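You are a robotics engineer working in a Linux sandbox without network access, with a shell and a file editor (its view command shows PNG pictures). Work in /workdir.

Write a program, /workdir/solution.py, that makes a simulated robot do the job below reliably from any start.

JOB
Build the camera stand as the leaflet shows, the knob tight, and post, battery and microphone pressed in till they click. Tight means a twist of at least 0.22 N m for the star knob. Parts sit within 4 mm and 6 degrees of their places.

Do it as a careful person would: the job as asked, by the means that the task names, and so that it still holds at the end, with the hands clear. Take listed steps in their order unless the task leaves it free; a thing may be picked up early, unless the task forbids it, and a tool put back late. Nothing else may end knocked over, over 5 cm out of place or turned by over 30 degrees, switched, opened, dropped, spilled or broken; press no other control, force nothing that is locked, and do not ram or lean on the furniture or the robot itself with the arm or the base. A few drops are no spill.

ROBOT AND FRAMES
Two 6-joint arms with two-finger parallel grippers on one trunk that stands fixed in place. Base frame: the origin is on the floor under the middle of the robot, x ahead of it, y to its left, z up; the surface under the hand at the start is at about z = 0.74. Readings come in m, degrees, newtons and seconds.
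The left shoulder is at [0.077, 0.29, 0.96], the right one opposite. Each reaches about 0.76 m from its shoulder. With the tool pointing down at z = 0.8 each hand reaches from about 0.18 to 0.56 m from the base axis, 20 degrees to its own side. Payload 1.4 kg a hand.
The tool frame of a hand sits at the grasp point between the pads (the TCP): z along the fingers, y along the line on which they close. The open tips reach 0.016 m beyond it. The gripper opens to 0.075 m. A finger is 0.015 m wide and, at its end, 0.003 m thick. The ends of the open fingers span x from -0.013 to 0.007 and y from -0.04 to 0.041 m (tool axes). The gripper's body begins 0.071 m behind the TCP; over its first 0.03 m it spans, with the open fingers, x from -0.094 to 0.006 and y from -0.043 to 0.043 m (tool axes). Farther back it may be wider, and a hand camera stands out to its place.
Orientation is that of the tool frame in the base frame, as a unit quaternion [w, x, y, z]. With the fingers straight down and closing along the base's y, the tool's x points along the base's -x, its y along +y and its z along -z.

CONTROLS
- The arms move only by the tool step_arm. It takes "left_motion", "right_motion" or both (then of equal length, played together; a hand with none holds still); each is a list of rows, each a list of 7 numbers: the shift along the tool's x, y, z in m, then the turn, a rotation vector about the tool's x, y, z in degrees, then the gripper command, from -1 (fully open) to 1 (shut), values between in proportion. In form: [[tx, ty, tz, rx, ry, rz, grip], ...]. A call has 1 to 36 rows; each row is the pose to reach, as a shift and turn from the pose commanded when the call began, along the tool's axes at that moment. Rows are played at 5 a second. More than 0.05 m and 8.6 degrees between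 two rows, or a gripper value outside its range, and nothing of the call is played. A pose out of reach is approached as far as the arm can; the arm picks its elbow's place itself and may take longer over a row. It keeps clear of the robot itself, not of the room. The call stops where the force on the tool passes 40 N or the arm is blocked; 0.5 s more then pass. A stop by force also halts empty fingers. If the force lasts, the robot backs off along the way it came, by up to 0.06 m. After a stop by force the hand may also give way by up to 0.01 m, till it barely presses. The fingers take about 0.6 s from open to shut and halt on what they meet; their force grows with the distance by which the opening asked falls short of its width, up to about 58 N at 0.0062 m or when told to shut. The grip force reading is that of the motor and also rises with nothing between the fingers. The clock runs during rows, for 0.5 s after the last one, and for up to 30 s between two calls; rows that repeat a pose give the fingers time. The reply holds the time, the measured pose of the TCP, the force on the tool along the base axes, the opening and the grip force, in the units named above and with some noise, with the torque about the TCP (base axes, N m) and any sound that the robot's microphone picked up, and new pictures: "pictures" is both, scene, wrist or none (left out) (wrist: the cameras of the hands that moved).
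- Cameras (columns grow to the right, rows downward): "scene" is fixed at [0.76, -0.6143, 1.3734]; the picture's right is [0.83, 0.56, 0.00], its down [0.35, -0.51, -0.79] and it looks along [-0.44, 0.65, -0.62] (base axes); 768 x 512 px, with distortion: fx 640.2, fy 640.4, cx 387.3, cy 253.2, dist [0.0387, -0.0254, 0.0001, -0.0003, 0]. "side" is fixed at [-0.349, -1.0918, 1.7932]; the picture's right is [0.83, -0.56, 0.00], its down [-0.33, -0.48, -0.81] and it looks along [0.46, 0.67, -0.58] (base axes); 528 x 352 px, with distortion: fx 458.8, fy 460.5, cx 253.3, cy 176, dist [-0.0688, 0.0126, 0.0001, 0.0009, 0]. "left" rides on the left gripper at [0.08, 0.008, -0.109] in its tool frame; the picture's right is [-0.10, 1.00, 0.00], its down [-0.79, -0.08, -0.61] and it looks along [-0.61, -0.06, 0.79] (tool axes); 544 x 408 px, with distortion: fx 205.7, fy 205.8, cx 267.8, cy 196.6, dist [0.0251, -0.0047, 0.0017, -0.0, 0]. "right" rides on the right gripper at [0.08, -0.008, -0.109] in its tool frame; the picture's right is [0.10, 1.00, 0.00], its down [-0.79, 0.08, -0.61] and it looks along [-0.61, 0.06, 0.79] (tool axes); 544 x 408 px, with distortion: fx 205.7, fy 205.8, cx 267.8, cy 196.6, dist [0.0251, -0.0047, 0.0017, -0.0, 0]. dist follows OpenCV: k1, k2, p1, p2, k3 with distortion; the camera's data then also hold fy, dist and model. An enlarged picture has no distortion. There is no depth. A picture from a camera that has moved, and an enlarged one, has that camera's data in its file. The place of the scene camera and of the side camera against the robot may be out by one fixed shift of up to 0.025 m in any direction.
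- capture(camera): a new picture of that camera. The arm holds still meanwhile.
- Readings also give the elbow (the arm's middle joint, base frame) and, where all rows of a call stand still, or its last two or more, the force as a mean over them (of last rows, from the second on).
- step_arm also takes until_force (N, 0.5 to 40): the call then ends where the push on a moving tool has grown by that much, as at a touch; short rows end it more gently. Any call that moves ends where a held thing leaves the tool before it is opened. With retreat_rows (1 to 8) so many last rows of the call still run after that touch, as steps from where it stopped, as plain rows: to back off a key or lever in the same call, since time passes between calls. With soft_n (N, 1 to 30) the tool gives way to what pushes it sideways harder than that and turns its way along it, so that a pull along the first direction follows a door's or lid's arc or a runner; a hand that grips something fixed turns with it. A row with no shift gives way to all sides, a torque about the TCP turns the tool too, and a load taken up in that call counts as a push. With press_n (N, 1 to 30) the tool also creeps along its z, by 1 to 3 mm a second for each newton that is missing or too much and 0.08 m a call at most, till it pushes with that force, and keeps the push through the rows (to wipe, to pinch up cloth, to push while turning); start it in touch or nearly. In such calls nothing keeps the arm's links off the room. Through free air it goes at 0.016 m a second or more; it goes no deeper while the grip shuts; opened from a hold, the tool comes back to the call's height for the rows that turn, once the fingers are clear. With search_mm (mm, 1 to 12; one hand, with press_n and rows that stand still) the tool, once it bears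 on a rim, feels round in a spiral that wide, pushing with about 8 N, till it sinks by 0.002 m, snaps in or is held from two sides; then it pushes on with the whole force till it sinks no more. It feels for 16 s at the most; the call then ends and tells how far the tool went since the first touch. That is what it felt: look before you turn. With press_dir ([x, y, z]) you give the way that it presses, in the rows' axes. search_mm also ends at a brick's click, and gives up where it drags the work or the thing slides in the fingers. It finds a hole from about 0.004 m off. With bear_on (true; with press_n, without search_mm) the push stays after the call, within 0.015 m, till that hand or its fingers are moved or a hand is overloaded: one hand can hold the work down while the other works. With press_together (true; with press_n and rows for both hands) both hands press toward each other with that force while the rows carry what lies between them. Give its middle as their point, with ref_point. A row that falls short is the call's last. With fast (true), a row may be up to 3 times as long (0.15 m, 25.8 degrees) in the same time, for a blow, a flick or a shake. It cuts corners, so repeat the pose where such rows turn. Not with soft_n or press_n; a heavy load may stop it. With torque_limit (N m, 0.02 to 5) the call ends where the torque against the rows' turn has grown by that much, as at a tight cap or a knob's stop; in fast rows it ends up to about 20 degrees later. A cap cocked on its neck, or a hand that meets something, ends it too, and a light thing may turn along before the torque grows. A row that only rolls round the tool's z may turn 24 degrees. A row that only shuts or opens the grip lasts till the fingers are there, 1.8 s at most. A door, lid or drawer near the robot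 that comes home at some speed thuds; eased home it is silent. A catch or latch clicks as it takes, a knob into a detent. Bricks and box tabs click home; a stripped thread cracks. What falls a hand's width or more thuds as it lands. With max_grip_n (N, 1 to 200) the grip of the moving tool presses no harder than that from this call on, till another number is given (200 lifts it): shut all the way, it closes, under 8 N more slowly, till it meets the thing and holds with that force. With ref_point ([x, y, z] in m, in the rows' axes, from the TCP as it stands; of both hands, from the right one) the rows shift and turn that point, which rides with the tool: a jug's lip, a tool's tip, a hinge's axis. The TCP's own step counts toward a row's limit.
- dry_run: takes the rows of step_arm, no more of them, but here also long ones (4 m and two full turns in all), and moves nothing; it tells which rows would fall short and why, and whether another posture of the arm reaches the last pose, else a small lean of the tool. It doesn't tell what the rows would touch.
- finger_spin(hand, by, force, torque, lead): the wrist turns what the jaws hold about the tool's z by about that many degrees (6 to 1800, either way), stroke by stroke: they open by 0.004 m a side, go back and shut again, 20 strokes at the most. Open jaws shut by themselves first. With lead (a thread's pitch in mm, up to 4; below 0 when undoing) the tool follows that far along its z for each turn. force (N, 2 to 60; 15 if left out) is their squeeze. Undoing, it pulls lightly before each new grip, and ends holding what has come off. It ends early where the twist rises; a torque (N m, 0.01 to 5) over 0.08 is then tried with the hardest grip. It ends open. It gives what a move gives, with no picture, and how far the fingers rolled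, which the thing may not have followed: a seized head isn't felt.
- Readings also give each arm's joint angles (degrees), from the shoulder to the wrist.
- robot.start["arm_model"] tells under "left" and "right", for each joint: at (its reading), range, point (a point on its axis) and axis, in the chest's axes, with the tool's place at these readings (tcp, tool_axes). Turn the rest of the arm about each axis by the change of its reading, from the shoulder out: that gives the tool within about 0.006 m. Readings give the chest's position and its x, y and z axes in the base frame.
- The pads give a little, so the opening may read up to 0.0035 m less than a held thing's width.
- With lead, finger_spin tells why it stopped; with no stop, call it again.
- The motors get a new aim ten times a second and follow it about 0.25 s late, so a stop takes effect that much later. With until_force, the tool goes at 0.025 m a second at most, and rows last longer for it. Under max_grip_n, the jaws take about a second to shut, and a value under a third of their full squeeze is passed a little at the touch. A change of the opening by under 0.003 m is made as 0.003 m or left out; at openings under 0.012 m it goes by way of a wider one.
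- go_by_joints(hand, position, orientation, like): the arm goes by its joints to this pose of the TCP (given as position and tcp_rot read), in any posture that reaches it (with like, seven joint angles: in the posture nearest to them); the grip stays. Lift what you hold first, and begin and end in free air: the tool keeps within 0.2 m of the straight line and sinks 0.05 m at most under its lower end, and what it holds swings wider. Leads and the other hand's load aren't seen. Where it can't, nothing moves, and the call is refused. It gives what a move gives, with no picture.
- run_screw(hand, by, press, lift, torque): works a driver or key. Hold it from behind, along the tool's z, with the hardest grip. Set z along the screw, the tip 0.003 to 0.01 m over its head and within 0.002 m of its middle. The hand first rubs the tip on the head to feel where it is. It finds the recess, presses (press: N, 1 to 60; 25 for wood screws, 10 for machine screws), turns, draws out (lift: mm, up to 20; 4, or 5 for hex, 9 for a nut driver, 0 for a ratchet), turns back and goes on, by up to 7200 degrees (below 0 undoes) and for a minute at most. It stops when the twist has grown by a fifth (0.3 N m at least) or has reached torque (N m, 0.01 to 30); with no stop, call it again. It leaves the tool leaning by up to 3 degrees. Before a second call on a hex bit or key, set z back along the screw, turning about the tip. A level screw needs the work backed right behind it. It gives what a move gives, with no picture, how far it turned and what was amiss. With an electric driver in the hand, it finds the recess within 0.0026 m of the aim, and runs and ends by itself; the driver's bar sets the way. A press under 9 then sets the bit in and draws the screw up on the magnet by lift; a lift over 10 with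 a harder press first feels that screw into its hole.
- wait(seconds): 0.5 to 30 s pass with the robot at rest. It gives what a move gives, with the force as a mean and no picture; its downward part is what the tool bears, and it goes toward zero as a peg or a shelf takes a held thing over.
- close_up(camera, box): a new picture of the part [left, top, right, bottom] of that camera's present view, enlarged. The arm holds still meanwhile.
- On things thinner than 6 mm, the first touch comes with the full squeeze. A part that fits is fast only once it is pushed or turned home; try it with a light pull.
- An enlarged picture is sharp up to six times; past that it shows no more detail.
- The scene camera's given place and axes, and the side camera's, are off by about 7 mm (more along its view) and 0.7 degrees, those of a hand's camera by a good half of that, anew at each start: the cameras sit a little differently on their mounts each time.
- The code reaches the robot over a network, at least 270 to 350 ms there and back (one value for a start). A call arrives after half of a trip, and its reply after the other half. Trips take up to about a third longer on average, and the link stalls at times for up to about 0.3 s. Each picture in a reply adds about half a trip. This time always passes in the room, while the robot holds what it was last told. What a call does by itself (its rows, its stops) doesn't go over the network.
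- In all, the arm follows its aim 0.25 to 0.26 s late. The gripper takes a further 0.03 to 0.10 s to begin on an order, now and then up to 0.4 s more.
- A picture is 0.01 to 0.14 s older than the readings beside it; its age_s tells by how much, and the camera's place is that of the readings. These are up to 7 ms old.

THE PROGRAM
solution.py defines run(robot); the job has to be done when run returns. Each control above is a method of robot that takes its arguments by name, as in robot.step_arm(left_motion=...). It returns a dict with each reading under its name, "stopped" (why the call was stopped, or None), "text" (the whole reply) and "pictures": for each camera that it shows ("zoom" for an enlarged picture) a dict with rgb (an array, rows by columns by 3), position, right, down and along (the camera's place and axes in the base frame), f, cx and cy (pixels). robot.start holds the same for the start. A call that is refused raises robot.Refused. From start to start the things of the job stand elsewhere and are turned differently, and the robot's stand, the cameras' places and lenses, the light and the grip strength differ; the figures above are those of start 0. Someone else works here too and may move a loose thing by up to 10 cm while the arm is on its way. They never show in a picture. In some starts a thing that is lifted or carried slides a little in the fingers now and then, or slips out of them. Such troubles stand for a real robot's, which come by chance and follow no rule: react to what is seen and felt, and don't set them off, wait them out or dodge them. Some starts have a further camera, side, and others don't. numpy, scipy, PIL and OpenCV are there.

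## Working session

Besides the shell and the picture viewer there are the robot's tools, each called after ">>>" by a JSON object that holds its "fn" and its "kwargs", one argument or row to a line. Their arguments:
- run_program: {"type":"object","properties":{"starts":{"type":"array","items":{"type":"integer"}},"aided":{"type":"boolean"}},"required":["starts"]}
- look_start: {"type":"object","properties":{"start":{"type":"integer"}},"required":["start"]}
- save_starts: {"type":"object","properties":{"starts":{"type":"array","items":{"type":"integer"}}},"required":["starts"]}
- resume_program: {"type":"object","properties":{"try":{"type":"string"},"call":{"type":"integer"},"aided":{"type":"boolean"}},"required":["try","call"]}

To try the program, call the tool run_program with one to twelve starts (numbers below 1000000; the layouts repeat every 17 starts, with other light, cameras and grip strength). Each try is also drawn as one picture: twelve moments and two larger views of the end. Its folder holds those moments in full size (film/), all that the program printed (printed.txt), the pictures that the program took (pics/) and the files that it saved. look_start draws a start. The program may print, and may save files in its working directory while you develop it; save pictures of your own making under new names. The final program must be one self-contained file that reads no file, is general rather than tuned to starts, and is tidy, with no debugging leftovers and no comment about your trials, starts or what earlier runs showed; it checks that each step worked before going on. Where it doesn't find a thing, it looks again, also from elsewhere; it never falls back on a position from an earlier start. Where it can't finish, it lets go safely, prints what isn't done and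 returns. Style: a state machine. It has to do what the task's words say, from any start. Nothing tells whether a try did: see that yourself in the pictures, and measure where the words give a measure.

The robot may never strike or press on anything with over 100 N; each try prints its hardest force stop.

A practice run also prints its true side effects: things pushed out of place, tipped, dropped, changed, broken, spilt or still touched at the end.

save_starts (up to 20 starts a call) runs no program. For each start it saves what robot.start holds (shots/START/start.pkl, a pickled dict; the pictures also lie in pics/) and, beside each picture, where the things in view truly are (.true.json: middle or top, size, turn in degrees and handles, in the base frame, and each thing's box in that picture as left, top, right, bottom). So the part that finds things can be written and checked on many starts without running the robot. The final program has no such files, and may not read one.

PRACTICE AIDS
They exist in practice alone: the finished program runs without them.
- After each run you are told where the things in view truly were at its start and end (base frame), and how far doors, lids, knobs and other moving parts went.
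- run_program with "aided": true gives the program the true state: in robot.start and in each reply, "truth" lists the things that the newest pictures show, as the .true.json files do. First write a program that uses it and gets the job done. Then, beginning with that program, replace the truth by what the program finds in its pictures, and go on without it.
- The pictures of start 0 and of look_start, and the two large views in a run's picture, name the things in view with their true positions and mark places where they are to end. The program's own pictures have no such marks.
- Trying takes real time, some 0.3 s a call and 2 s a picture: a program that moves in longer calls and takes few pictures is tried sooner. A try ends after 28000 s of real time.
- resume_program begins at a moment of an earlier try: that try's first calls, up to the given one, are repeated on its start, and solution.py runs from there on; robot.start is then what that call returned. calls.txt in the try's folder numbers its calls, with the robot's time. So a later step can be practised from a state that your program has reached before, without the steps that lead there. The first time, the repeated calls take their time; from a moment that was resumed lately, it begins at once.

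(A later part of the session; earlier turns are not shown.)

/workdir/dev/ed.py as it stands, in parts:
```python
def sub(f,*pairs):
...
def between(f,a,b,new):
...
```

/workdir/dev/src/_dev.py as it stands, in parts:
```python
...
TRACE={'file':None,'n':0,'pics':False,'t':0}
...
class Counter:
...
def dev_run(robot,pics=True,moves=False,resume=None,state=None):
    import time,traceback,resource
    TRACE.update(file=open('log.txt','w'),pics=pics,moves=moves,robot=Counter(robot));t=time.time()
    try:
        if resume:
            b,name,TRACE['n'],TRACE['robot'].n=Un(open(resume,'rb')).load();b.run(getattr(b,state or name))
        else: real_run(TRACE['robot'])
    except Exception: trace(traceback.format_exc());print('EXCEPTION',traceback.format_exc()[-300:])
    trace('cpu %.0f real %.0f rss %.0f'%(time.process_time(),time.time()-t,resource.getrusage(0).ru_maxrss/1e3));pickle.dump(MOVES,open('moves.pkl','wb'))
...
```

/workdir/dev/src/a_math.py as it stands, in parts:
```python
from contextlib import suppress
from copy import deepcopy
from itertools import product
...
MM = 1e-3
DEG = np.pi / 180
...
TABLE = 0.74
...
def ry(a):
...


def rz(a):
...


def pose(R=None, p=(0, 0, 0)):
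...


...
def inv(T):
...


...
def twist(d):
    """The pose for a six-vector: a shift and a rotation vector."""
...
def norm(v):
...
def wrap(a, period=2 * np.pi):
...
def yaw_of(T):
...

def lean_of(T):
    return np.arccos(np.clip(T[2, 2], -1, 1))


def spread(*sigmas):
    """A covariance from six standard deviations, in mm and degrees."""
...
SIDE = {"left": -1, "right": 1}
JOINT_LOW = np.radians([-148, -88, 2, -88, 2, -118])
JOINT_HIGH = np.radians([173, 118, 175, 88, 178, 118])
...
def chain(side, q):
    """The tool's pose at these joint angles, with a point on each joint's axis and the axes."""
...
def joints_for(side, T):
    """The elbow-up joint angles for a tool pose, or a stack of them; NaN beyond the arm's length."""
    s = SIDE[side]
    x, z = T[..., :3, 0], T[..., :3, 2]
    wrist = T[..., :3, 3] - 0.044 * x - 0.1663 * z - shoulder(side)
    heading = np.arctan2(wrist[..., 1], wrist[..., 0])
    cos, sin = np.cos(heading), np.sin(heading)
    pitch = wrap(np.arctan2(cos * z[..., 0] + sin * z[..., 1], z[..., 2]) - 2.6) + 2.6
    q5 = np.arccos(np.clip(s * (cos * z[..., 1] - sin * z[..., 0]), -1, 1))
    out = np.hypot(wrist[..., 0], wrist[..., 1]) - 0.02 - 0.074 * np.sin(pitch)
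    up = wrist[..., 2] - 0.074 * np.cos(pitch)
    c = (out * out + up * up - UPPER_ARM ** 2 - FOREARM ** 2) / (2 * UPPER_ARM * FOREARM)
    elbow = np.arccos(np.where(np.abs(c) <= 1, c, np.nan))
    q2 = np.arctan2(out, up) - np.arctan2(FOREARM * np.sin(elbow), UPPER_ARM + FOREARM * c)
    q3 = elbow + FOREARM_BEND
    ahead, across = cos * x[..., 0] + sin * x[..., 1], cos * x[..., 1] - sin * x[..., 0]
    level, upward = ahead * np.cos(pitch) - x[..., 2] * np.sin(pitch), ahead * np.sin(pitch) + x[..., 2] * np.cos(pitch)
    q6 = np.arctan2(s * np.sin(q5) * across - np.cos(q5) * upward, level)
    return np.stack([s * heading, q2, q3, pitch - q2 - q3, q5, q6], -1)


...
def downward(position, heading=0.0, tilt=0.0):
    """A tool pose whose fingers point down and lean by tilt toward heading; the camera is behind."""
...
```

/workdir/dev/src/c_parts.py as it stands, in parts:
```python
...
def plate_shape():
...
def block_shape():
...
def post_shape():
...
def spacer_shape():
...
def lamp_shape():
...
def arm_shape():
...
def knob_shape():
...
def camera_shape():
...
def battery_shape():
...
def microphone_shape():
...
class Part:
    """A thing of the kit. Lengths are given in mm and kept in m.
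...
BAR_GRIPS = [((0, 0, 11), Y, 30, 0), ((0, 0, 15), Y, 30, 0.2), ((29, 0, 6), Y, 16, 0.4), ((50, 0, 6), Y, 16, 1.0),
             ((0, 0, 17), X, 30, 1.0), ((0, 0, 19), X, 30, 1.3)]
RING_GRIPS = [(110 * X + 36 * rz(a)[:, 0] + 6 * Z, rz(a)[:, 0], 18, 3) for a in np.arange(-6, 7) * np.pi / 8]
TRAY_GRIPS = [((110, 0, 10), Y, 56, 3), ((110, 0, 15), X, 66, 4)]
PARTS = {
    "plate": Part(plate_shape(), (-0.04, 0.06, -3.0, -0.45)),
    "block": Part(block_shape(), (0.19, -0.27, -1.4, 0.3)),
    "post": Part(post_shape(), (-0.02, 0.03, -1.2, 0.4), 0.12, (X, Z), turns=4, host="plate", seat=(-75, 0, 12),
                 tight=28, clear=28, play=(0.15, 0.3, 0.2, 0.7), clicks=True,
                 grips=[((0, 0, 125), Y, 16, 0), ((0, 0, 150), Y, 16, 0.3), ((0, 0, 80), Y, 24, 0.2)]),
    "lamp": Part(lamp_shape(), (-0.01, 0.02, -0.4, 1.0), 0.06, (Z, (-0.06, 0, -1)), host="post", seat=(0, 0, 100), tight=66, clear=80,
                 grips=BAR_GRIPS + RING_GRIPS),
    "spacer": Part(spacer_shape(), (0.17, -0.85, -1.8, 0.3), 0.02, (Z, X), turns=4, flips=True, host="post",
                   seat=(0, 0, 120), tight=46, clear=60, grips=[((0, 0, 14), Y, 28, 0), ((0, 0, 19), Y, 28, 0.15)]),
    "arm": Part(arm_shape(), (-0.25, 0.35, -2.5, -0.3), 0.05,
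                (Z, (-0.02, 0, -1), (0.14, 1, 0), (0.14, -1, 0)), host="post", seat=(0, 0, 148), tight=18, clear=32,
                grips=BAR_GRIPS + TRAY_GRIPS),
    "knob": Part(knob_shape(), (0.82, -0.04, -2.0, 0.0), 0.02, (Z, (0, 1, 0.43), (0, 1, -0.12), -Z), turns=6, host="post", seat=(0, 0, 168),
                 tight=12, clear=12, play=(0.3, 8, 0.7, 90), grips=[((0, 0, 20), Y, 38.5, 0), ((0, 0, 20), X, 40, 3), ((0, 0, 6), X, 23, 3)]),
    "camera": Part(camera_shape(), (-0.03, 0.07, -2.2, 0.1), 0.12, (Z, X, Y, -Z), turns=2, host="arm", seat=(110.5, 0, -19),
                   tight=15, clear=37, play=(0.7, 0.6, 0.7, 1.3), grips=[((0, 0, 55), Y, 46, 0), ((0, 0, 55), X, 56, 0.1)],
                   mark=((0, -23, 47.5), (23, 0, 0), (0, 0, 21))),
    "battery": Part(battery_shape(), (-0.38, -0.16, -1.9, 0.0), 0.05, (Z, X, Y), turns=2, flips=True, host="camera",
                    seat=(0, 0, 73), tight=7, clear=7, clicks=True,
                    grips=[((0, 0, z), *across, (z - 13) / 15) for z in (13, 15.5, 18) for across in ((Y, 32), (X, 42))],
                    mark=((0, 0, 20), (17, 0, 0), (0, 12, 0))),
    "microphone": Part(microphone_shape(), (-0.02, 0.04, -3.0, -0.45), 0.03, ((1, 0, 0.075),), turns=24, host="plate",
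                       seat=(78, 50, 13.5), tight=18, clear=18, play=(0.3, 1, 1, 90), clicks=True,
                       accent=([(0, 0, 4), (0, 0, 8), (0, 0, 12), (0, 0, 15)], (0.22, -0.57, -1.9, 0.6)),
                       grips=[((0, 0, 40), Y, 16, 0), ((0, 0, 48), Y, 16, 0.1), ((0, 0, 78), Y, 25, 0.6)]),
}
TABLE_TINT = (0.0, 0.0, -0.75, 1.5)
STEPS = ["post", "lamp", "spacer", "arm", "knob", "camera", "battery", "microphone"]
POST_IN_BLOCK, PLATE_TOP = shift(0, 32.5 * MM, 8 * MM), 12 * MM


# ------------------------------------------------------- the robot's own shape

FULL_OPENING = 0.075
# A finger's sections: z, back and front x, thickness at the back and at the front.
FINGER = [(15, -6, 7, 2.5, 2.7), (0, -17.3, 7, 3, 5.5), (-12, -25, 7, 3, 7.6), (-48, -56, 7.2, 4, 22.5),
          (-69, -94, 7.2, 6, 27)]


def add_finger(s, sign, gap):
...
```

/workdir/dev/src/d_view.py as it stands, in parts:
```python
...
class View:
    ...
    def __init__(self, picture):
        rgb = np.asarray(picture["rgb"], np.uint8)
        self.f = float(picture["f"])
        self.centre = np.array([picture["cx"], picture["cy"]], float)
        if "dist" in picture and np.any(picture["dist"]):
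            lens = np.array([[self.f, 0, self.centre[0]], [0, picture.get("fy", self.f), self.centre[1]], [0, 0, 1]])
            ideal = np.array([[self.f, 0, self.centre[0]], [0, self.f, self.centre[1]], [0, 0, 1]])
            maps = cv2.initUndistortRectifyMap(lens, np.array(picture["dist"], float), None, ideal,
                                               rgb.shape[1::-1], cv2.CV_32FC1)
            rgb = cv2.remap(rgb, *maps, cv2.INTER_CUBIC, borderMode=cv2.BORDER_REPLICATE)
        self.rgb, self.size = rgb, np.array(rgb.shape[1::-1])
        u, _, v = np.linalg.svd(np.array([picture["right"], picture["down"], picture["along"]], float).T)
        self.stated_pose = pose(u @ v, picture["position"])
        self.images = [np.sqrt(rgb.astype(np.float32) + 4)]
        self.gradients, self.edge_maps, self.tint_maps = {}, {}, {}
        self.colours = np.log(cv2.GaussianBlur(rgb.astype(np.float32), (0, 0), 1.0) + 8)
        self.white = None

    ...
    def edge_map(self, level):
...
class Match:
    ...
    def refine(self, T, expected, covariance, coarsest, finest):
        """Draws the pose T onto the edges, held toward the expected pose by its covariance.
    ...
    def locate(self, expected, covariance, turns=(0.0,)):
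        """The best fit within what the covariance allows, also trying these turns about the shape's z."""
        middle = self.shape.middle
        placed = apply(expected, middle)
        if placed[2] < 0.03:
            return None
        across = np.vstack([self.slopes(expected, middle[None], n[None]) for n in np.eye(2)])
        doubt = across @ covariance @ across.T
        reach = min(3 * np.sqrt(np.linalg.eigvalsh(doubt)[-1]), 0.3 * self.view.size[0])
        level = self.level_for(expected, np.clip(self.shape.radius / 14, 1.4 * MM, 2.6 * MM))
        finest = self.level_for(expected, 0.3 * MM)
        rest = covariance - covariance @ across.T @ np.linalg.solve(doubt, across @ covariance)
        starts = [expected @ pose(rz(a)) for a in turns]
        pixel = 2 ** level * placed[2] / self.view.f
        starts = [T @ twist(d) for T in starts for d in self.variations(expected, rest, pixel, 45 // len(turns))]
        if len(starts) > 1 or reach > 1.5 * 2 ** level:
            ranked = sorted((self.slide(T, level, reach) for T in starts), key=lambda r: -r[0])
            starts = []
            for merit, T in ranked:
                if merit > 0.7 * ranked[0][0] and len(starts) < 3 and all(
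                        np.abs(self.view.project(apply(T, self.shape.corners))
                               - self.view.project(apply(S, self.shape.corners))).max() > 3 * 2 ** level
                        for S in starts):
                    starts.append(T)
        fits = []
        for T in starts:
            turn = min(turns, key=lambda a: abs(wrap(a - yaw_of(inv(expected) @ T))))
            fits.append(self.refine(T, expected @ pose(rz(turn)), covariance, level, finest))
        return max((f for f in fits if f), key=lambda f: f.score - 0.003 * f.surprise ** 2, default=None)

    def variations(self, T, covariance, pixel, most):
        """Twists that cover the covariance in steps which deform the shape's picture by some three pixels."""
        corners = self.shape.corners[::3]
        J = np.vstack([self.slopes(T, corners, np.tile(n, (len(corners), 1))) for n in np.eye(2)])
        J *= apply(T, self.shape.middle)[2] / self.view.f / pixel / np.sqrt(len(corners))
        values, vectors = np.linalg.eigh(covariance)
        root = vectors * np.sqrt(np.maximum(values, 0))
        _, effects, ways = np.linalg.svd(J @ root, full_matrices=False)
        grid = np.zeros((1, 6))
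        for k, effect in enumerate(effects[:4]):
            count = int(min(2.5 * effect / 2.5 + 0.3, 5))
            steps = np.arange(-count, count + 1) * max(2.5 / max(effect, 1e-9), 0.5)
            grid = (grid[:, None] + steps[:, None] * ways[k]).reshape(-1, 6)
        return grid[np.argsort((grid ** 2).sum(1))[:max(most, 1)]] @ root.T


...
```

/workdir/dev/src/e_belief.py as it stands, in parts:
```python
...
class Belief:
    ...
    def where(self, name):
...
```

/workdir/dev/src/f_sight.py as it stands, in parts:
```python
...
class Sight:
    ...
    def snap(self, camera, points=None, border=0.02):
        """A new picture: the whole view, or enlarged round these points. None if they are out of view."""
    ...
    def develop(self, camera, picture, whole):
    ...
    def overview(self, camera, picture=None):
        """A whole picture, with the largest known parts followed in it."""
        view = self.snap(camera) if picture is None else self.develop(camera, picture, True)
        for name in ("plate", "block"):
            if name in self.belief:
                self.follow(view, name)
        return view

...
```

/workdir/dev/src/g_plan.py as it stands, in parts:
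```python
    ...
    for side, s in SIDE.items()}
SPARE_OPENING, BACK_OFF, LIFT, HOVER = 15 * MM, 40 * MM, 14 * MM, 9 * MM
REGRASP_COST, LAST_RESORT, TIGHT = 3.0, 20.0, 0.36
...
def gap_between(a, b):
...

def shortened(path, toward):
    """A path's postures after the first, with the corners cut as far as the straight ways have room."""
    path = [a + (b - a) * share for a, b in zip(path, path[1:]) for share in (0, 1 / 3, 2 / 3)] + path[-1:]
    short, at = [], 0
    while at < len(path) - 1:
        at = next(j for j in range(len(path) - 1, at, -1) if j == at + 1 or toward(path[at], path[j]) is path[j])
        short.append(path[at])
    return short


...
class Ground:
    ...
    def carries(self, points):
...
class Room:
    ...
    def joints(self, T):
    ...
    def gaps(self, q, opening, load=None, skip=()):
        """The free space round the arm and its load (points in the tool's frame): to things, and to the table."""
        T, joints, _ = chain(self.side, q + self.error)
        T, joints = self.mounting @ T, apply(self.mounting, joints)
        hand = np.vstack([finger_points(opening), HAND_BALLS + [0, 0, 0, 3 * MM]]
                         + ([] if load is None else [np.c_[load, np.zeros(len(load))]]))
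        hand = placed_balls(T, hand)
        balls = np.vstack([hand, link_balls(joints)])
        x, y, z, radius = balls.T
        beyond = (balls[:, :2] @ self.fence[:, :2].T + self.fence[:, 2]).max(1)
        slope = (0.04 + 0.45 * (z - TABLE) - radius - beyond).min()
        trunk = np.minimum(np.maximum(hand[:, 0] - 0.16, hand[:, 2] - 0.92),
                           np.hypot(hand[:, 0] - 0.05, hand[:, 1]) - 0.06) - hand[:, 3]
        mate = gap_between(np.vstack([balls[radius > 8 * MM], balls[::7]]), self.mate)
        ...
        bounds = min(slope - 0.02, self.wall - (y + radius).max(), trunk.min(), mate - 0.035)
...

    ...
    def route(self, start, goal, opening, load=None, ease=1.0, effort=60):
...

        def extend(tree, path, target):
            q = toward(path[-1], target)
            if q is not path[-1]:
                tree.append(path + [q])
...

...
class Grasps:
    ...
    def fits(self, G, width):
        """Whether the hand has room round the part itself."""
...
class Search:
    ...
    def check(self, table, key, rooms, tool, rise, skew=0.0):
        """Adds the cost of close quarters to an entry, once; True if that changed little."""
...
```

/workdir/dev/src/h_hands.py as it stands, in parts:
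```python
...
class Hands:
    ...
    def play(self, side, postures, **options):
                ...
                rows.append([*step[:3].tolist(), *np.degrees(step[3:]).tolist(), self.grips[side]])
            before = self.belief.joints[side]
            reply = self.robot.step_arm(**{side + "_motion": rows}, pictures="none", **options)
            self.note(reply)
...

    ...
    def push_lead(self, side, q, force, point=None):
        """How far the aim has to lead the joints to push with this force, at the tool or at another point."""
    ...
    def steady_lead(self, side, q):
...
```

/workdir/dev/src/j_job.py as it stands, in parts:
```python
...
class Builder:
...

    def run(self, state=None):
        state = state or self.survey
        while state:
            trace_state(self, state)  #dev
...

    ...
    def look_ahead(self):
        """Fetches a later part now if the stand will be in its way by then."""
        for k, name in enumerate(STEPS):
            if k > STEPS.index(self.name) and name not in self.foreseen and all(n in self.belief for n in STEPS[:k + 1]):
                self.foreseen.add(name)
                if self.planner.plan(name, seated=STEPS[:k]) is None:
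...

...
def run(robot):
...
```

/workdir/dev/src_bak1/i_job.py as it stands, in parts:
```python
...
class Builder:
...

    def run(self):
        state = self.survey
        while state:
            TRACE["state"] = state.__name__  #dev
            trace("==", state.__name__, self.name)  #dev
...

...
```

```bash
cd /workdir/dev; cat > lint.py <<'E'
import ast,re,glob,collections
text='';where=[]
for f in sorted(glob.glob('/workdir/dev/src/[a-z]*.py')):
    for k,l in enumerate(open(f),1):
        if l.rstrip().endswith('#dev'): continue
        text+=l;where.append((f.split('/')[-1],k))
        if len(l.rstrip('\n'))>120: print('LONG',where[-1],len(l)-1,l.strip())
tree=ast.parse(text);words=collections.Counter(re.findall(r'\w+',text))
for n in ast.walk(tree):
    if isinstance(n,(ast.FunctionDef,ast.ClassDef)) and words[n.name]<2 and not n.name.startswith('__'): print('UNUSED def',n.name)
    if isinstance(n,ast.FunctionDef):
        st=collections.Counter();ld=collections.Counter()
        for m in ast.walk(n):
            if isinstance(m,ast.Name): (st if isinstance(m.ctx,ast.Store) else ld)[m.id]+=1
        for a in n.args.args: st[a.arg]+=1
        for k in st:
            if not ld[k] and k not in('_','self'): print('UNUSED local',n.name,k)
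for n in tree.body:
    if isinstance(n,ast.Assign):
        for m in ast.walk(n):
            if isinstance(m,ast.Name) and isinstance(m.ctx,ast.Store) and words[m.id]<2: print('UNUSED global',m.id)
st={m.attr for m in ast.walk(tree) if isinstance(m,ast.Attribute) and isinstance(m.ctx,ast.Store)};ld={m.attr for m in ast.walk(tree) if isinstance(m,ast.Attribute) and isinstance(m.ctx,ast.Load)}
print('attrs never read',st-ld)
import builtins
defined={m.id for m in ast.walk(tree) if isinstance(m,ast.Name) and isinstance(m.ctx,ast.Store)}|{m.name for m in ast.walk(tree) if isinstance(m,(ast.FunctionDef,ast.ClassDef,ast.ExceptHandler))}|{m.arg for m in ast.walk(tree) if isinstance(m,ast.arg)}|{(a.asname or a.name) for m in ast.walk(tree) if isinstance(m,(ast.Import,ast.ImportFrom)) for a in m.names}
print('undefined',{m.id for m in ast.walk(tree) if isinstance(m,ast.Name)}-defined-set(dir(builtins)))
E
python3 lint.py; cat src/b_shape.py; grep -n "turns=\|turns)" src/*.py | grep -v c_parts; grep -n "overview(" src/*.py
```

```text
LONG ('c_parts.py', 184) 134 "lamp": Part(lamp_shape(), (-0.01, 0.02, -0.4, 1.0), 0.06, (Z, (-0.06, 0, -1)), host="post", seat=(0, 0, 100), tight=66, clear=80,
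LONG ('c_parts.py', 191) 140 "knob": Part(knob_shape(), (0.82, -0.04, -2.0, 0.0), 0.02, (Z, (0, 1, 0.43), (0, 1, -0.12), -Z), turns=6, host="post", seat=(0, 0, 168),
LONG ('c_parts.py', 192) 142 tight=12, clear=12, play=(0.3, 8, 0.7, 90), grips=[((0, 0, 20), Y, 38.5, 0), ((0, 0, 20), X, 40, 3), ((0, 0, 6), X, 23, 3)]),
LONG ('c_parts.py', 193) 124 "camera": Part(camera_shape(), (-0.03, 0.07, -2.2, 0.1), 0.12, (Z, X, Y, -Z), turns=2, host="arm", seat=(110.5, 0, -19),
LONG ('c_parts.py', 194) 123 tight=15, clear=37, play=(0.7, 0.6, 0.7, 1.3), grips=[((0, 0, 55), Y, 46, 0), ((0, 0, 55), X, 56, 0.1)],
LONG ('c_parts.py', 198) 121 grips=[((0, 0, z), *across, (z - 13) / 15) for z in (13, 15.5, 18) for across in ((Y, 32), (X, 42))],
LONG ('d_view.py', 179) 121 self.padded = {(level, r): (np.pad(self.view.edge_map(level), ((0, 0), (r + 1,) * 2, (r + 1,) * 2)), tinted)}
LONG ('f_sight.py', 169) 121 face = np.array([middle + a * width + b * height for a in np.linspace(-1, 1, 15) for b in np.linspace(-1, 1, 9)])
LONG ('g_plan.py', 5) 123 PERCHES = {side: [joints_for(side, downward((x, -y * s, z), heading * DEG * s, tilt * DEG)) for x, y, z, heading, tilt in (
LONG ('g_plan.py', 88) 122 return (points[:, 0].min() > self.near_edge and (points[:, :2] @ self.fence[:, :2].T + self.fence[:, 2]).max() < 0
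LONG ('g_plan.py', 222) 128 met = grown and extend(far, min(far, key=lambda p: norm((p[-1] - grown[-1]) * [3, 3, 2.5, 1.2, 1, 0.6])), grown[-1])
LONG ('g_plan.py', 424) 123 G = grasps.poses[k] @ twist(dice.uniform([-9 * MM, 0, -9 * MM, 0, -4 * DEG, 0], [9 * MM, 0, 0, 0, 4 * DEG, 0]))
LONG ('g_plan.py', 477) 121 """The cheapest chain of carries. Costs start from reach alone; close quarters are checked on the best chain only."""
LONG ('g_plan.py', 580) 126 sound &= self.check(self.seating, ("seat", k, g), [self.later], self.goals[g] @ self.poses[k], part.clear + HOVER)
LONG ('h_hands.py', 139) 122 aims = [q + lead + self.steady_lead(side, q) + self.push_lead(side, q, force) for q, lead in zip(postures, leads)]
LONG ('h_hands.py', 195) 123 aims = [np.clip(rest + f * lead, JOINT_LOW + DEG, JOINT_HIGH - DEG) for f in rise + [force] * 3 + rise[::-1] + [2]]
LONG ('i_arms.py', 51) 121 + 60 * max(0, 0.07 - gap_between(balls, working)) + sum(gap_between(balls, ray) < 0 for ray in rays))
LONG ('j_job.py', 140) 121 if k > STEPS.index(self.name) and name not in self.foreseen and all(n in self.belief for n in STEPS[:k + 1]):
UNUSED def lean_of
UNUSED local gaps x
UNUSED local play before
attrs never read {'rgb'}
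undefined set()


# ------------------------------------------------------------------ shapes

class Shape:
    """A rigid thing, built in mm: points along its edges, and convex solids that hide what is behind them."""

    def __init__(self, step=2.0):
        self.step, self.rows, self.solids, self.hulls, self.volumes = step, [], [], [], []

    def edge(self, a, b, n1, n2, bevel=0.0, count=None, soft=False):
        """A straight edge between faces with the normals n1 and n2; a soft one shows only as an outline."""
        a, b = np.array(a, float), np.array(b, float)
        count = count or max(1, int(round(norm(b - a) / self.step)))
        for t in (np.arange(count) + 0.5) / count:
            self.rows.append(np.r_[a + t * (b - a), unit(b - a), unit(n1), unit(n2), bevel, 0, 0, soft])

    def solid(self, points):
        points = np.array(points, float)
        hull = ConvexHull(points)
        self.solids.append(np.unique(np.round(hull.equations, 5), axis=0) * [1, 1, 1, MM])
        self.volumes.append(hull.volume)
        self.hulls.append(points * MM)

    def block(self, xs, ys, zs):
        self.solid([(x, y, z) for x in xs for y in ys for z in zs])

    def outline(self, corners, z0, z1, bevel, ends=(0, 1), uprights=True):
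        """The edges of a prism; corners run anticlockwise round matter, clockwise round a hole."""
        corners = np.array([(x, y, 0.0) for x, y in corners])
        along = unit(np.roll(corners, -1, 0) - corners)
        out = np.cross(along, Z)
        for k, a in enumerate(corners):
            b = corners[(k + 1) % len(corners)]
            gap = along[k] * min(1.0, norm(b - a) / 8)
            for end in ends:
                z = (z0, z1)[end] * Z
                self.edge(a + gap + z, b - gap + z, out[k], (-Z, Z)[end], bevel)
            if uprights and z1 - z0 > 3:
                convex = np.cross(along[k - 1], along[k])[2] > 0
                self.edge(a + (z0 + 1) * Z, a + (z1 - 1) * Z, out[k - 1], out[k], bevel * convex)

    def box(self, x, y, width, depth, z0, z1, bevel=1.0, ends=(0, 1)):
        self.outline(rectangle(x, y, width, depth), z0, z1, bevel, ends)
        self.block((x - width / 2, x + width / 2), (y - depth / 2, y + depth / 2), (z0, z1))

    def frame(self, x, y, outer, inner, z0, z1, bevel=1.0, ends=(0, 1)):
        """A box with a rectangular hole from top to bottom."""
        self.outline(rectangle(x, y, *outer), z0, z1, bevel, ends)
        self.outline(rectangle(x, y, *inner)[::-1], z0, z1, bevel / 2, ends)
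        for s in (-0.5, 0.5):
            self.block((x + s * inner[0], x + s * outer[0]), (y - outer[1] / 2, y + outer[1] / 2), (z0, z1))
            self.block((x - outer[0] / 2, x + outer[0] / 2), (y + s * inner[1], y + s * outer[1]), (z0, z1))

    def circle(self, x, y, radius, z, n1, n2, soft=False):
        """A round edge; the faces' normals are given as (outward, upward)."""
        count = 4 * max(3, int(round(radius * 1.5 / self.step)))
        for a in np.arange(count) * 2 * np.pi / count:
            out, along = rz(a)[:, 0], rz(a)[:, 1]
            p = np.array([x, y, z]) + radius * out
            self.edge(p - along, p + along, n1[0] * out + n1[1] * Z, n2[0] * out + n2[1] * Z, 0, 1, soft)

    def turned(self, x, y, profile, rims, soft_rims=()):
        """A convex turned body, from (radius, height) pairs going up; rims lists those with an edge."""
        normals = [(0, -1)]
        for (r0, z0), (r1, z1) in zip(profile, profile[1:]):
            normals.append((z1 - z0, r0 - r1))
            count = max(1, int(round((z1 - z0) / self.step)))
            for t in (np.arange(count) + 0.5) / count:
                for limb in (-1, 1):
                    self.rows.append(np.r_[x, y, z0 + t * (z1 - z0), Z, X, X, r0 + t * (r1 - r0), limb,
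                                           (r1 - r0) / (z1 - z0), 0])
        normals.append((0, 1))
        for k in rims + soft_rims:
            self.circle(x, y, *profile[k], normals[k], normals[k + 1], k in soft_rims)
        self.solid([(x + r * np.cos(a), y + r * np.sin(a), z) for a in np.arange(10) * np.pi / 5 for r, z in profile])

    def rod(self, x, y, radius, z0, z1, rims=(0, 1)):
        self.turned(x, y, [(radius, z0), (radius, z1)], rims)

    def done(self):
        rows = np.array(self.rows).reshape(-1, 16)
        self.point, self.along, self.n1, self.n2 = rows[:, :3] * MM, rows[:, 3:6], rows[:, 6:9], rows[:, 9:12]
        self.bevel, self.limb, self.flare, self.soft = rows[:, 12] * MM, rows[:, 13], rows[:, 14], rows[:, 15] > 0
        self.ridge = unit(self.n1 + self.n2)
        inset = self.bevel / np.maximum((self.ridge * self.n1).sum(1), 0.3)
        self.core = self.point - self.ridge * (inset * (self.limb == 0))[:, None]
        self.corners = np.vstack(self.hulls)
        self.middle = (self.corners.min(0) + self.corners.max(0)) / 2
        self.radius = np.linalg.norm(self.corners - self.middle, axis=1).max()
        self.centre = np.average([h.mean(0) for h in self.hulls], axis=0, weights=self.volumes)
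        self.inner = np.vstack([h.mean(0) + np.array([[0.5], [0.7]])[np.arange(len(h)) % 2] * (h - h.mean(0))
                                for h in self.hulls])
        self.planes = np.vstack(self.solids)
        self.starts = np.cumsum([0] + [len(s) for s in self.solids[:-1]])
        return self

    def hides(self, eye, points, margin=-0.15 * MM):
        """Which of the points (in the shape's frame) it hides from the eye."""
        hidden = np.zeros(len(points), bool)
        ray = eye - points
        t = np.clip(((self.middle - points) * ray).sum(1) / (ray * ray).sum(1), 0, 1)
        near = np.linalg.norm(points + t[:, None] * ray - self.middle, axis=1) < self.radius + 2 * abs(margin)
        if near.any():
            outside = self.planes[:, :3] @ points[near].T + self.planes[:, 3:] - margin
            rate = self.planes[:, :3] @ ray[near].T
            crossing = -outside / np.where(np.abs(rate) < 1e-12, 1e-12, rate)
            enter = np.maximum.reduceat(np.where(rate <= -1e-12, crossing, 0), self.starts)
            leave = np.minimum.reduceat(np.where(rate > -1e-12, crossing, 1), self.starts)
            hidden[near] = (np.maximum(enter, 0) < np.minimum(leave, 1)).any(0)
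        return hidden

    def distance(self, points):
        """A lower bound of each point's distance from the shape; below zero inside."""
        outside = self.planes[:, :3] @ points.T + self.planes[:, 3:]
        return np.maximum.reduceat(outside, self.starts).min(0)

    def contour(self, eye):
        """The edge points as seen from the eye, their directions, which are outlines, and which are in sight.

        Along an outline the shape is always on the same hand.
        """
        view = unit(eye - self.core)
        front1, front2 = (view * self.n1).sum(1) > 0, (view * self.n2).sum(1) > 0
        side = unit(np.cross(self.along, view))
        slant = (view * self.along).sum(1)
        is_limb = self.limb != 0
        is_outline = (front1 != front2) | is_limb
        out = np.where(is_outline[:, None], side * np.sign((side * self.ridge).sum(1))[:, None], self.ridge)
        toward = self.flare * slant / np.sqrt(np.maximum(1 - slant ** 2, 1e-6))
        round_out = (side * (self.limb * np.sqrt(np.maximum(1 - toward ** 2, 0)))[:, None]
                     + np.cross(side, self.along) * toward[:, None])
        out[is_limb] = round_out[is_limb]
        points = self.core + self.bevel[:, None] * out
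        seen = (is_outline | front1 & ~self.soft) & (np.abs(slant) < 0.97) & (np.abs(toward) < 0.9)
        seen[seen] = ~self.hides(eye, np.where(is_limb[:, None], points, self.point)[seen])
        along = self.along + self.flare[:, None] * out
        return points, along * np.where((side * out).sum(1) < 0, -1, 1)[:, None], is_outline, seen


def rectangle(x, y, width, depth):
    return [(x + a * width / 2, y + b * depth / 2) for a, b in ((1, -1), (1, 1), (-1, 1), (-1, -1))]
src/d_view.py:230:    def locate(self, expected, covariance, turns=(0.0,)):
src/d_view.py:244:        starts = [T @ twist(d) for T in starts for d in self.variations(expected, rest, pixel, 45 // len(turns))]
src/f_sight.py:167:        reverse = part.flip if len(part.likenesses) > len(part.turns) else part.turns[1]
src/g_plan.py:283:        self.steepest = 0.6 if len(part.turns) > 12 else 0.2
src/g_plan.py:415:        return np.radians([0, -10, 10, -20, 20] + [-35, 35] * (len(part.turns) > 12))
src/f_sight.py:208:    def overview(self, camera, picture=None):
src/i_arms.py:72:        return {camera: self.sight.overview(camera) for camera in self.sight.frames}
src/i_arms.py:120:        view = self.sight.overview("scene")
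src/i_arms.py:136:                    yield {side: self.sight.overview(side)}
src/i_arms.py:154:        if last is not None and found_in({"scene": self.sight.overview("scene")}):
src/j_job.py:177:        self.sight.overview(side)
src/j_job.py:225:        self.sight.overview(side)
src/j_job.py:349:        self.sight.overview(side)
```

```bash
cd /workdir/dev; cat > u8.py <<'E'
from ed import *
sub('a_math.py','''def lean_of(T):
    return np.arccos(np.clip(T[2, 2], -1, 1))


''','','''    level, upward = ahead * np.cos(pitch) - x[..., 2] * np.sin(pitch), ahead * np.sin(pitch) + x[..., 2] * np.cos(pitch)
''','''    level = ahead * np.cos(pitch) - x[..., 2] * np.sin(pitch)
    upward = ahead * np.sin(pitch) + x[..., 2] * np.cos(pitch)
''','from contextlib import suppress\n','''"""Builds the camera stand: post, lamp, spacer, arm, knob (tightened), camera, battery and microphone.

Edge models of the parts are fitted to the pictures (Sight). The fits and the joint readings feed one estimate of
where everything truly is (Belief). From that, the Planner chooses grasps and free ways, Hands moves the soft arms,
and the Builder, a state machine, takes the job from step to step and checks each.
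"""
from contextlib import suppress
''')
between('c_parts.py','PARTS = {','TABLE_TINT','''PARTS = {
    "plate": Part(plate_shape(), (-0.04, 0.06, -3.0, -0.45)),
    "block": Part(block_shape(), (0.19, -0.27, -1.4, 0.3)),
    "post": Part(
        post_shape(), (-0.02, 0.03, -1.2, 0.4), 0.12, (X, Z), turns=4,
        host="plate", seat=(-75, 0, 12), tight=28, clear=28, play=(0.15, 0.3, 0.2, 0.7), clicks=True,
        grips=[((0, 0, 125), Y, 16, 0), ((0, 0, 150), Y, 16, 0.3), ((0, 0, 80), Y, 24, 0.2)]),
    "lamp": Part(
        lamp_shape(), (-0.01, 0.02, -0.4, 1.0), 0.06, (Z, (-0.06, 0, -1)),
        host="post", seat=(0, 0, 100), tight=66, clear=80,
        grips=BAR_GRIPS + RING_GRIPS),
    "spacer": Part(
        spacer_shape(), (0.17, -0.85, -1.8, 0.3), 0.02, (Z, X), turns=4, flips=True,
        host="post", seat=(0, 0, 120), tight=46, clear=60,
        grips=[((0, 0, 14), Y, 28, 0), ((0, 0, 19), Y, 28, 0.15)]),
    "arm": Part(
        arm_shape(), (-0.25, 0.35, -2.5, -0.3), 0.05, (Z, (-0.02, 0, -1), (0.14, 1, 0), (0.14, -1, 0)),
        host="post", seat=(0, 0, 148), tight=18, clear=32,
        grips=BAR_GRIPS + TRAY_GRIPS),
    "knob": Part(
        knob_shape(), (0.82, -0.04, -2.0, 0.0), 0.02, (Z, (0, 1, 0.43), (0, 1, -0.12), -Z), turns=6,
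        host="post", seat=(0, 0, 168), tight=12, clear=12, play=(0.3, 8, 0.7, 90),
        grips=[((0, 0, 20), Y, 38.5, 0), ((0, 0, 20), X, 40, 3), ((0, 0, 6), X, 23, 3)]),
    "camera": Part(
        camera_shape(), (-0.03, 0.07, -2.2, 0.1), 0.12, (Z, X, Y, -Z), turns=2,
        host="arm", seat=(110.5, 0, -19), tight=15, clear=37, play=(0.7, 0.6, 0.7, 1.3),
        grips=[((0, 0, 55), Y, 46, 0), ((0, 0, 55), X, 56, 0.1)],
        mark=((0, -23, 47.5), (23, 0, 0), (0, 0, 21))),
    "battery": Part(
        battery_shape(), (-0.38, -0.16, -1.9, 0.0), 0.05, (Z, X, Y), turns=2, flips=True,
        host="camera", seat=(0, 0, 73), tight=7, clear=7, clicks=True,
        grips=[((0, 0, z), *across, (z - 13) / 15) for z in (13, 15.5, 18) for across in ((Y, 32), (X, 42))],
        mark=((0, 0, 20), (17, 0, 0), (0, 12, 0))),
    "microphone": Part(
        microphone_shape(), (-0.02, 0.04, -3.0, -0.45), 0.03, ((1, 0, 0.075),), turns=24,
        host="plate", seat=(78, 50, 13.5), tight=18, clear=18, play=(0.3, 1, 1, 90), clicks=True,
        grips=[((0, 0, 40), Y, 16, 0), ((0, 0, 48), Y, 16, 0.1), ((0, 0, 78), Y, 25, 0.6)],
        accent=([(0, 0, 4), (0, 0, 8), (0, 0, 12), (0, 0, 15)], (0.22, -0.57, -1.9, 0.6))),
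}
''')
sub('d_view.py','''        self.rgb, self.size = rgb, np.array(rgb.shape[1::-1])
''','''        self.rgb = rgb  #dev
        self.size = np.array(rgb.shape[1::-1])
''','''            self.padded = {(level, r): (np.pad(self.view.edge_map(level), ((0, 0), (r + 1,) * 2, (r + 1,) * 2)), tinted)}
''','''            edges = np.pad(self.view.edge_map(level), ((0, 0), (r + 1,) * 2, (r + 1,) * 2))
            self.padded = {(level, r): (edges, tinted)}
''','''    def locate(self, expected, covariance, turns=(0.0,)):
        """The best fit within what the covariance allows, also trying these turns about the shape's z."""''','''    def locate(self, expected, covariance):
        """The best fit within what the covariance allows."""''','''        starts = [expected @ pose(rz(a)) for a in turns]
''','','''        starts = [T @ twist(d) for T in starts for d in self.variations(expected, rest, pixel, 45 // len(turns))]
''','''        starts = [expected @ twist(d) for d in self.variations(expected, rest, pixel)]
''','''        fits = []
        for T in starts:
            turn = min(turns, key=lambda a: abs(wrap(a - yaw_of(inv(expected) @ T))))
            fits.append(self.refine(T, expected @ pose(rz(turn)), covariance, level, finest))
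''','''        fits = [self.refine(T, expected, covariance, level, finest) for T in starts]
''','def variations(self, T, covariance, pixel, most):','def variations(self, T, covariance, pixel):','[:max(most, 1)]]','[:45]]','int(min(2.5 * effect / 2.5 + 0.3, 5))','int(min(effect + 0.3, 5))')
sub('f_sight.py','''        face = np.array([middle + a * width + b * height for a in np.linspace(-1, 1, 15) for b in np.linspace(-1, 1, 9)])
''','''        face = middle + list(product(np.linspace(-1, 1, 15), np.linspace(-1, 1, 9))) @ np.array([width, height])
''','def overview(self, camera, picture=None):','def overview(self, camera):','view = self.snap(camera) if picture is None else self.develop(camera, picture, True)','view = self.snap(camera)')
between('g_plan.py','PERCHES = {','SPARE_OPENING, BACK','''PERCHES = {side: [joints_for(side, downward((x, -y * s, z), heading * DEG * s, tilt * DEG))
                  for x, y, z, heading, tilt in ((0.29, 0.25, 1.03, 15, 30), (0.27, 0.22, 1.15, 15, 42),
                                                 (0.27, 0.32, 1.04, 12, 28), (0.28, 0.33, 1.18, 0, 48))]
           for side, s in SIDE.items()}
''')
sub('g_plan.py','''        return (points[:, 0].min() > self.near_edge and (points[:, :2] @ self.fence[:, :2].T + self.fence[:, 2]).max() < 0
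                and self.bare[v, u].mean() > 0.95)
''','''        return (points[:, 0].min() > self.near_edge and beyond(self.fence, points).max() < 0
                and self.bare[v, u].mean() > 0.95)
''','''        x, y, z, radius = balls.T
        beyond = (balls[:, :2] @ self.fence[:, :2].T + self.fence[:, 2]).max(1)
        slope = (0.04 + 0.45 * (z - TABLE) - radius - beyond).min()
''','''        _, y, z, radius = balls.T
        slope = (0.04 + 0.45 * (z - TABLE) - radius - beyond(self.fence, balls)).min()
''','''def shortened(path''','''def beyond(fence, points):
    """How far each point lies outside a convex outline on the table."""
    return (points[:, :2] @ fence[:, :2].T + fence[:, 2]).max(1)


def shortened(path''','''        def extend(tree, path, target):
''','''        def nearest(tree, q):
            return min(tree, key=lambda path: norm((path[-1] - q) * [3, 3, 2.5, 1.2, 1, 0.6]))

        def extend(tree, path, target):
''','''extend(far, min(far, key=lambda p: norm((p[-1] - grown[-1]) * [3, 3, 2.5, 1.2, 1, 0.6])), grown[-1])''','extend(far, nearest(far, grown[-1]), grown[-1])',
'''            G = grasps.poses[k] @ twist(dice.uniform([-9 * MM, 0, -9 * MM, 0, -4 * DEG, 0], [9 * MM, 0, 0, 0, 4 * DEG, 0]))
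''','''            x, z, pitch = dice.uniform([-9 * MM, -9 * MM, -4 * DEG], [9 * MM, 0, 4 * DEG])
            G = grasps.poses[k] @ pose(ry(pitch), (x, 0, z))
''','''"""The cheapest chain of carries. Costs start from reach alone; close quarters are checked on the best chain only."""''','''"""The cheapest chain of carries. Costs start from reach alone; close quarters are checked on the best chain."""''',
'''            sound &= self.check(self.seating, ("seat", k, g), [self.later], self.goals[g] @ self.poses[k], part.clear + HOVER)
''','''            sound &= self.check(self.seating, ("seat", k, g), [self.later],
                                self.goals[g] @ self.poses[k], part.clear + HOVER)
''')
sub('h_hands.py','''        aims = [q + lead + self.steady_lead(side, q) + self.push_lead(side, q, force) for q, lead in zip(postures, leads)]
''','''        aims = [q + lead + self.steady_lead(side, q) + self.push_lead(side, q, force)
                for q, lead in zip(postures, leads)]
''','''        aims = [np.clip(rest + f * lead, JOINT_LOW + DEG, JOINT_HIGH - DEG) for f in rise + [force] * 3 + rise[::-1] + [2]]
''','''        forces = rise + [force] * 3 + rise[::-1] + [2]
        aims = [np.clip(rest + f * lead, JOINT_LOW + DEG, JOINT_HIGH - DEG) for f in forces]
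''','''            before = self.belief.joints[side]
''','''            before = self.belief.joints[side]  #dev
''')
sub('i_arms.py','''                    + 60 * max(0, 0.07 - gap_between(balls, working)) + sum(gap_between(balls, ray) < 0 for ray in rays))
''','''                    + 60 * max(0, 0.07 - gap_between(balls, working))
                    + sum(gap_between(balls, ray) < 0 for ray in rays))
''')
sub('j_job.py','''        for k, name in enumerate(STEPS):
            if k > STEPS.index(self.name) and name not in self.foreseen and all(n in self.belief for n in STEPS[:k + 1]):
''','''        for k in range(STEPS.index(self.name) + 1, len(STEPS)):
            name = STEPS[k]
            if name not in self.foreseen and all(n in self.belief for n in STEPS[:k + 1]):
''','''    def run(self, state=None):
        state = state or self.survey
''','''    def run(self):
        state = self.survey
        state = TRACE.get("resume") or state  #dev
''')
sub('_dev.py',"b.run(getattr(b,state or name))","TRACE['resume']=getattr(b,state or name);b.run()")
E
PYTHONPATH=. python3 u8.py && python3 lint.py && python3 build.py dev True False; df -h /workdir | tail -1; du -sh /workdir/runs
```

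```text
attrs never read set()
undefined set()
2979 lines
/dev/vda        252G  7.0G   75G   9% /
5.4G	/workdir/runs
```

```bash
cd /workdir; ls; wc -l solution.py; ls dev dev/src; ls runs | tail -20; grep -c '#dev' solution.py; head -40 solution.py
```

```text
__pycache__
dev
pics
runs
shots
solution.py
start0
tile.py
view
2979 solution.py
dev:
__pycache__
b1.py
b2.py
base.py
build.py
c1.py
cal.pkl
dims.py
ed.py
f1.py
f2.py
f3.py
f4.py
f5.py
fr.pkl
g1.py
harness.py
ins.py
k1.py
k2.py
k3.py
k4.py
k5.py
k6.py
kin.py
lg.sh
lint.py
m1.py
mics.txt
o1.txt
o2.txt
o_c.txt
o_k.txt
ov
p1.py
p2.py
par.sh
pk.py
probs.pkl
r1.py
r2.py
s1.py
s2.py
s3.py
s4.py
show.py
src
src_bak1
src_bak2
src_bak3
src_bak4
t1.py
t2.py
t3.py
t4.py
t5.py
t6.py
t7.py
u1.py
u2.py
u3.py
u4.py
u5.py
u6.py
u7.py
u8.py
v1.py
x1.py
x2.py
x3.py
x4.py
x5.py
x6.py

dev/src:
_dev.py
a_math.py
b_shape.py
c_parts.py
d_view.py
e_belief.py
f_sight.py
g_plan.py
h_hands.py
i_arms.py
j_job.py
020_start29
020_start30
021_start30
022_start17
023_start18
023_start22
023_start24
023_start27
024_start21
024_start23
024_start31
024_start32
024_start33
024_start35
024_start36
024_start37
024_start39
024_start41
024_start42
024_start44
44
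import os
for k in ('OMP_NUM_THREADS','OPENBLAS_NUM_THREADS'): os.environ[k]='1'
import os
TRACE={'file':None,'n':0,'pics':False,'t':0}
def trace(*a):
    import numpy as np
    np.set_printoptions(precision=2,suppress=True,linewidth=200)
    if TRACE['file']: print('%.0f'%TRACE['t'],*a,file=TRACE['file'],flush=True)
def trace_fit(sight,view,name,match,fit,expected,good,slack):
    if not TRACE['file']: return
    if not hasattr(view,'id'): TRACE['n']+=1;view.id=TRACE['n'];view.im=np.ascontiguousarray((255*(view.rgb/255.)**0.7).astype(np.uint8));view.k=0
    if fit is None: trace('  fit',view.id,view.camera,name,'none');return
    c=PARTS[name].shape.middle;E=sight.belief.where(view.frame)[:3,:3]
    d=E@(apply(fit.pose,c)-apply(expected,c));r=E@rotvec(fit.pose@inv(expected))
    trace('  fit',view.id,view.camera,name,'OK ' if good else 'BAD','s%.2f n%d seen%.2f sur%.1f tint%.2f c%.2f'%(fit.score,fit.count,fit.share_seen,fit.surprise,match.tint_share(fit.pose),match.shows_accent(fit.pose)),(d*1e3).round(1),(r/DEG).round(1),'' if slack is None else 'slack' if not isinstance(slack,str) else slack)
    if TRACE['pics']:
        for p in match.samples(fit.pose,400)[1]: cv2.circle(view.im,tuple(np.round(p*16).astype(int)),12,(0,255,0) if good else (255,0,0),-1,cv2.LINE_AA,4)
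        view.k+=1;cv2.putText(view.im,f'{view.id} {view.camera} {name} {fit.score:.2f}',(4,14*view.k),0,.45,(255,255,0),1,cv2.LINE_AA)
        os.makedirs('ov',exist_ok=True);cv2.imwrite(f'ov/{view.id:03d}.jpg',view.im[:,:,::-1])
MOVES=[]
def trace_move(hands,side,before,n,reply):
    q=hands.belief.joints[side];aim=hands.aims[side]
    MOVES.append((TRACE['t'],side,before,q,aim,n,hands.masses[side],hands.leans[side].copy(),TRACE.get('state'),None,reply['stopped']))
    extra=[l for l in reply['text'].split('\n') if not l.startswith(('left_','right_','chest','time_s','stops so far','hardest')) and 'joints allow' not in l and l.strip()]
    if TRACE.get('moves') or extra: trace('    mv',side[0],n,(hands.belief.where(side)[:3,3]*1e3).round(1),'lead',np.degrees(aim-q),'F',hands.forces[side].round(1),'w%.1f'%(hands.openings[side]*1e3),*extra)
TRUE={'plate':('stand plate',(0,0,20)),'post':('square post',(0,0,90)),'block':('post block',(0,0,17)),'spacer':('square spacer',(0,0,14)),'lamp':('ring lamp',(70,0,10)),'arm':('camera arm',(64,0,10)),'camera':('video camera',(0,0,40)),'battery':('camera battery',(0,0,10.3)),'knob':('star knob',(0,0,13)),'microphone':('microphone',(0,0,49))}
def trace_truth(belief):
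    trace('belief',*[f'{n} {(apply(belief.where(n),np.array(TRUE[n][1])*MM)*1e3).round().tolist()} {yaw_of(belief.where(n))/DEG:.0f}' if n in belief else n+' MISSING' for n in PARTS])
import pickle
class Counter:
    def __init__(s,robot): s.r=robot;s.n=0;s.start=robot.start;s.Refused=robot.Refused
    def __getattr__(s,k):
        f=getattr(s.r,k)
        def g(**kw):
            s.n+=1;return f(**kw)
        return g
class Pk(pickle.Pickler):
    def persistent_id(s,o):
        if isinstance(o,type) and o.__module__==Counter.__module__: return o.__name__
        if isinstance(o,Counter): return 'ROBOT'
```

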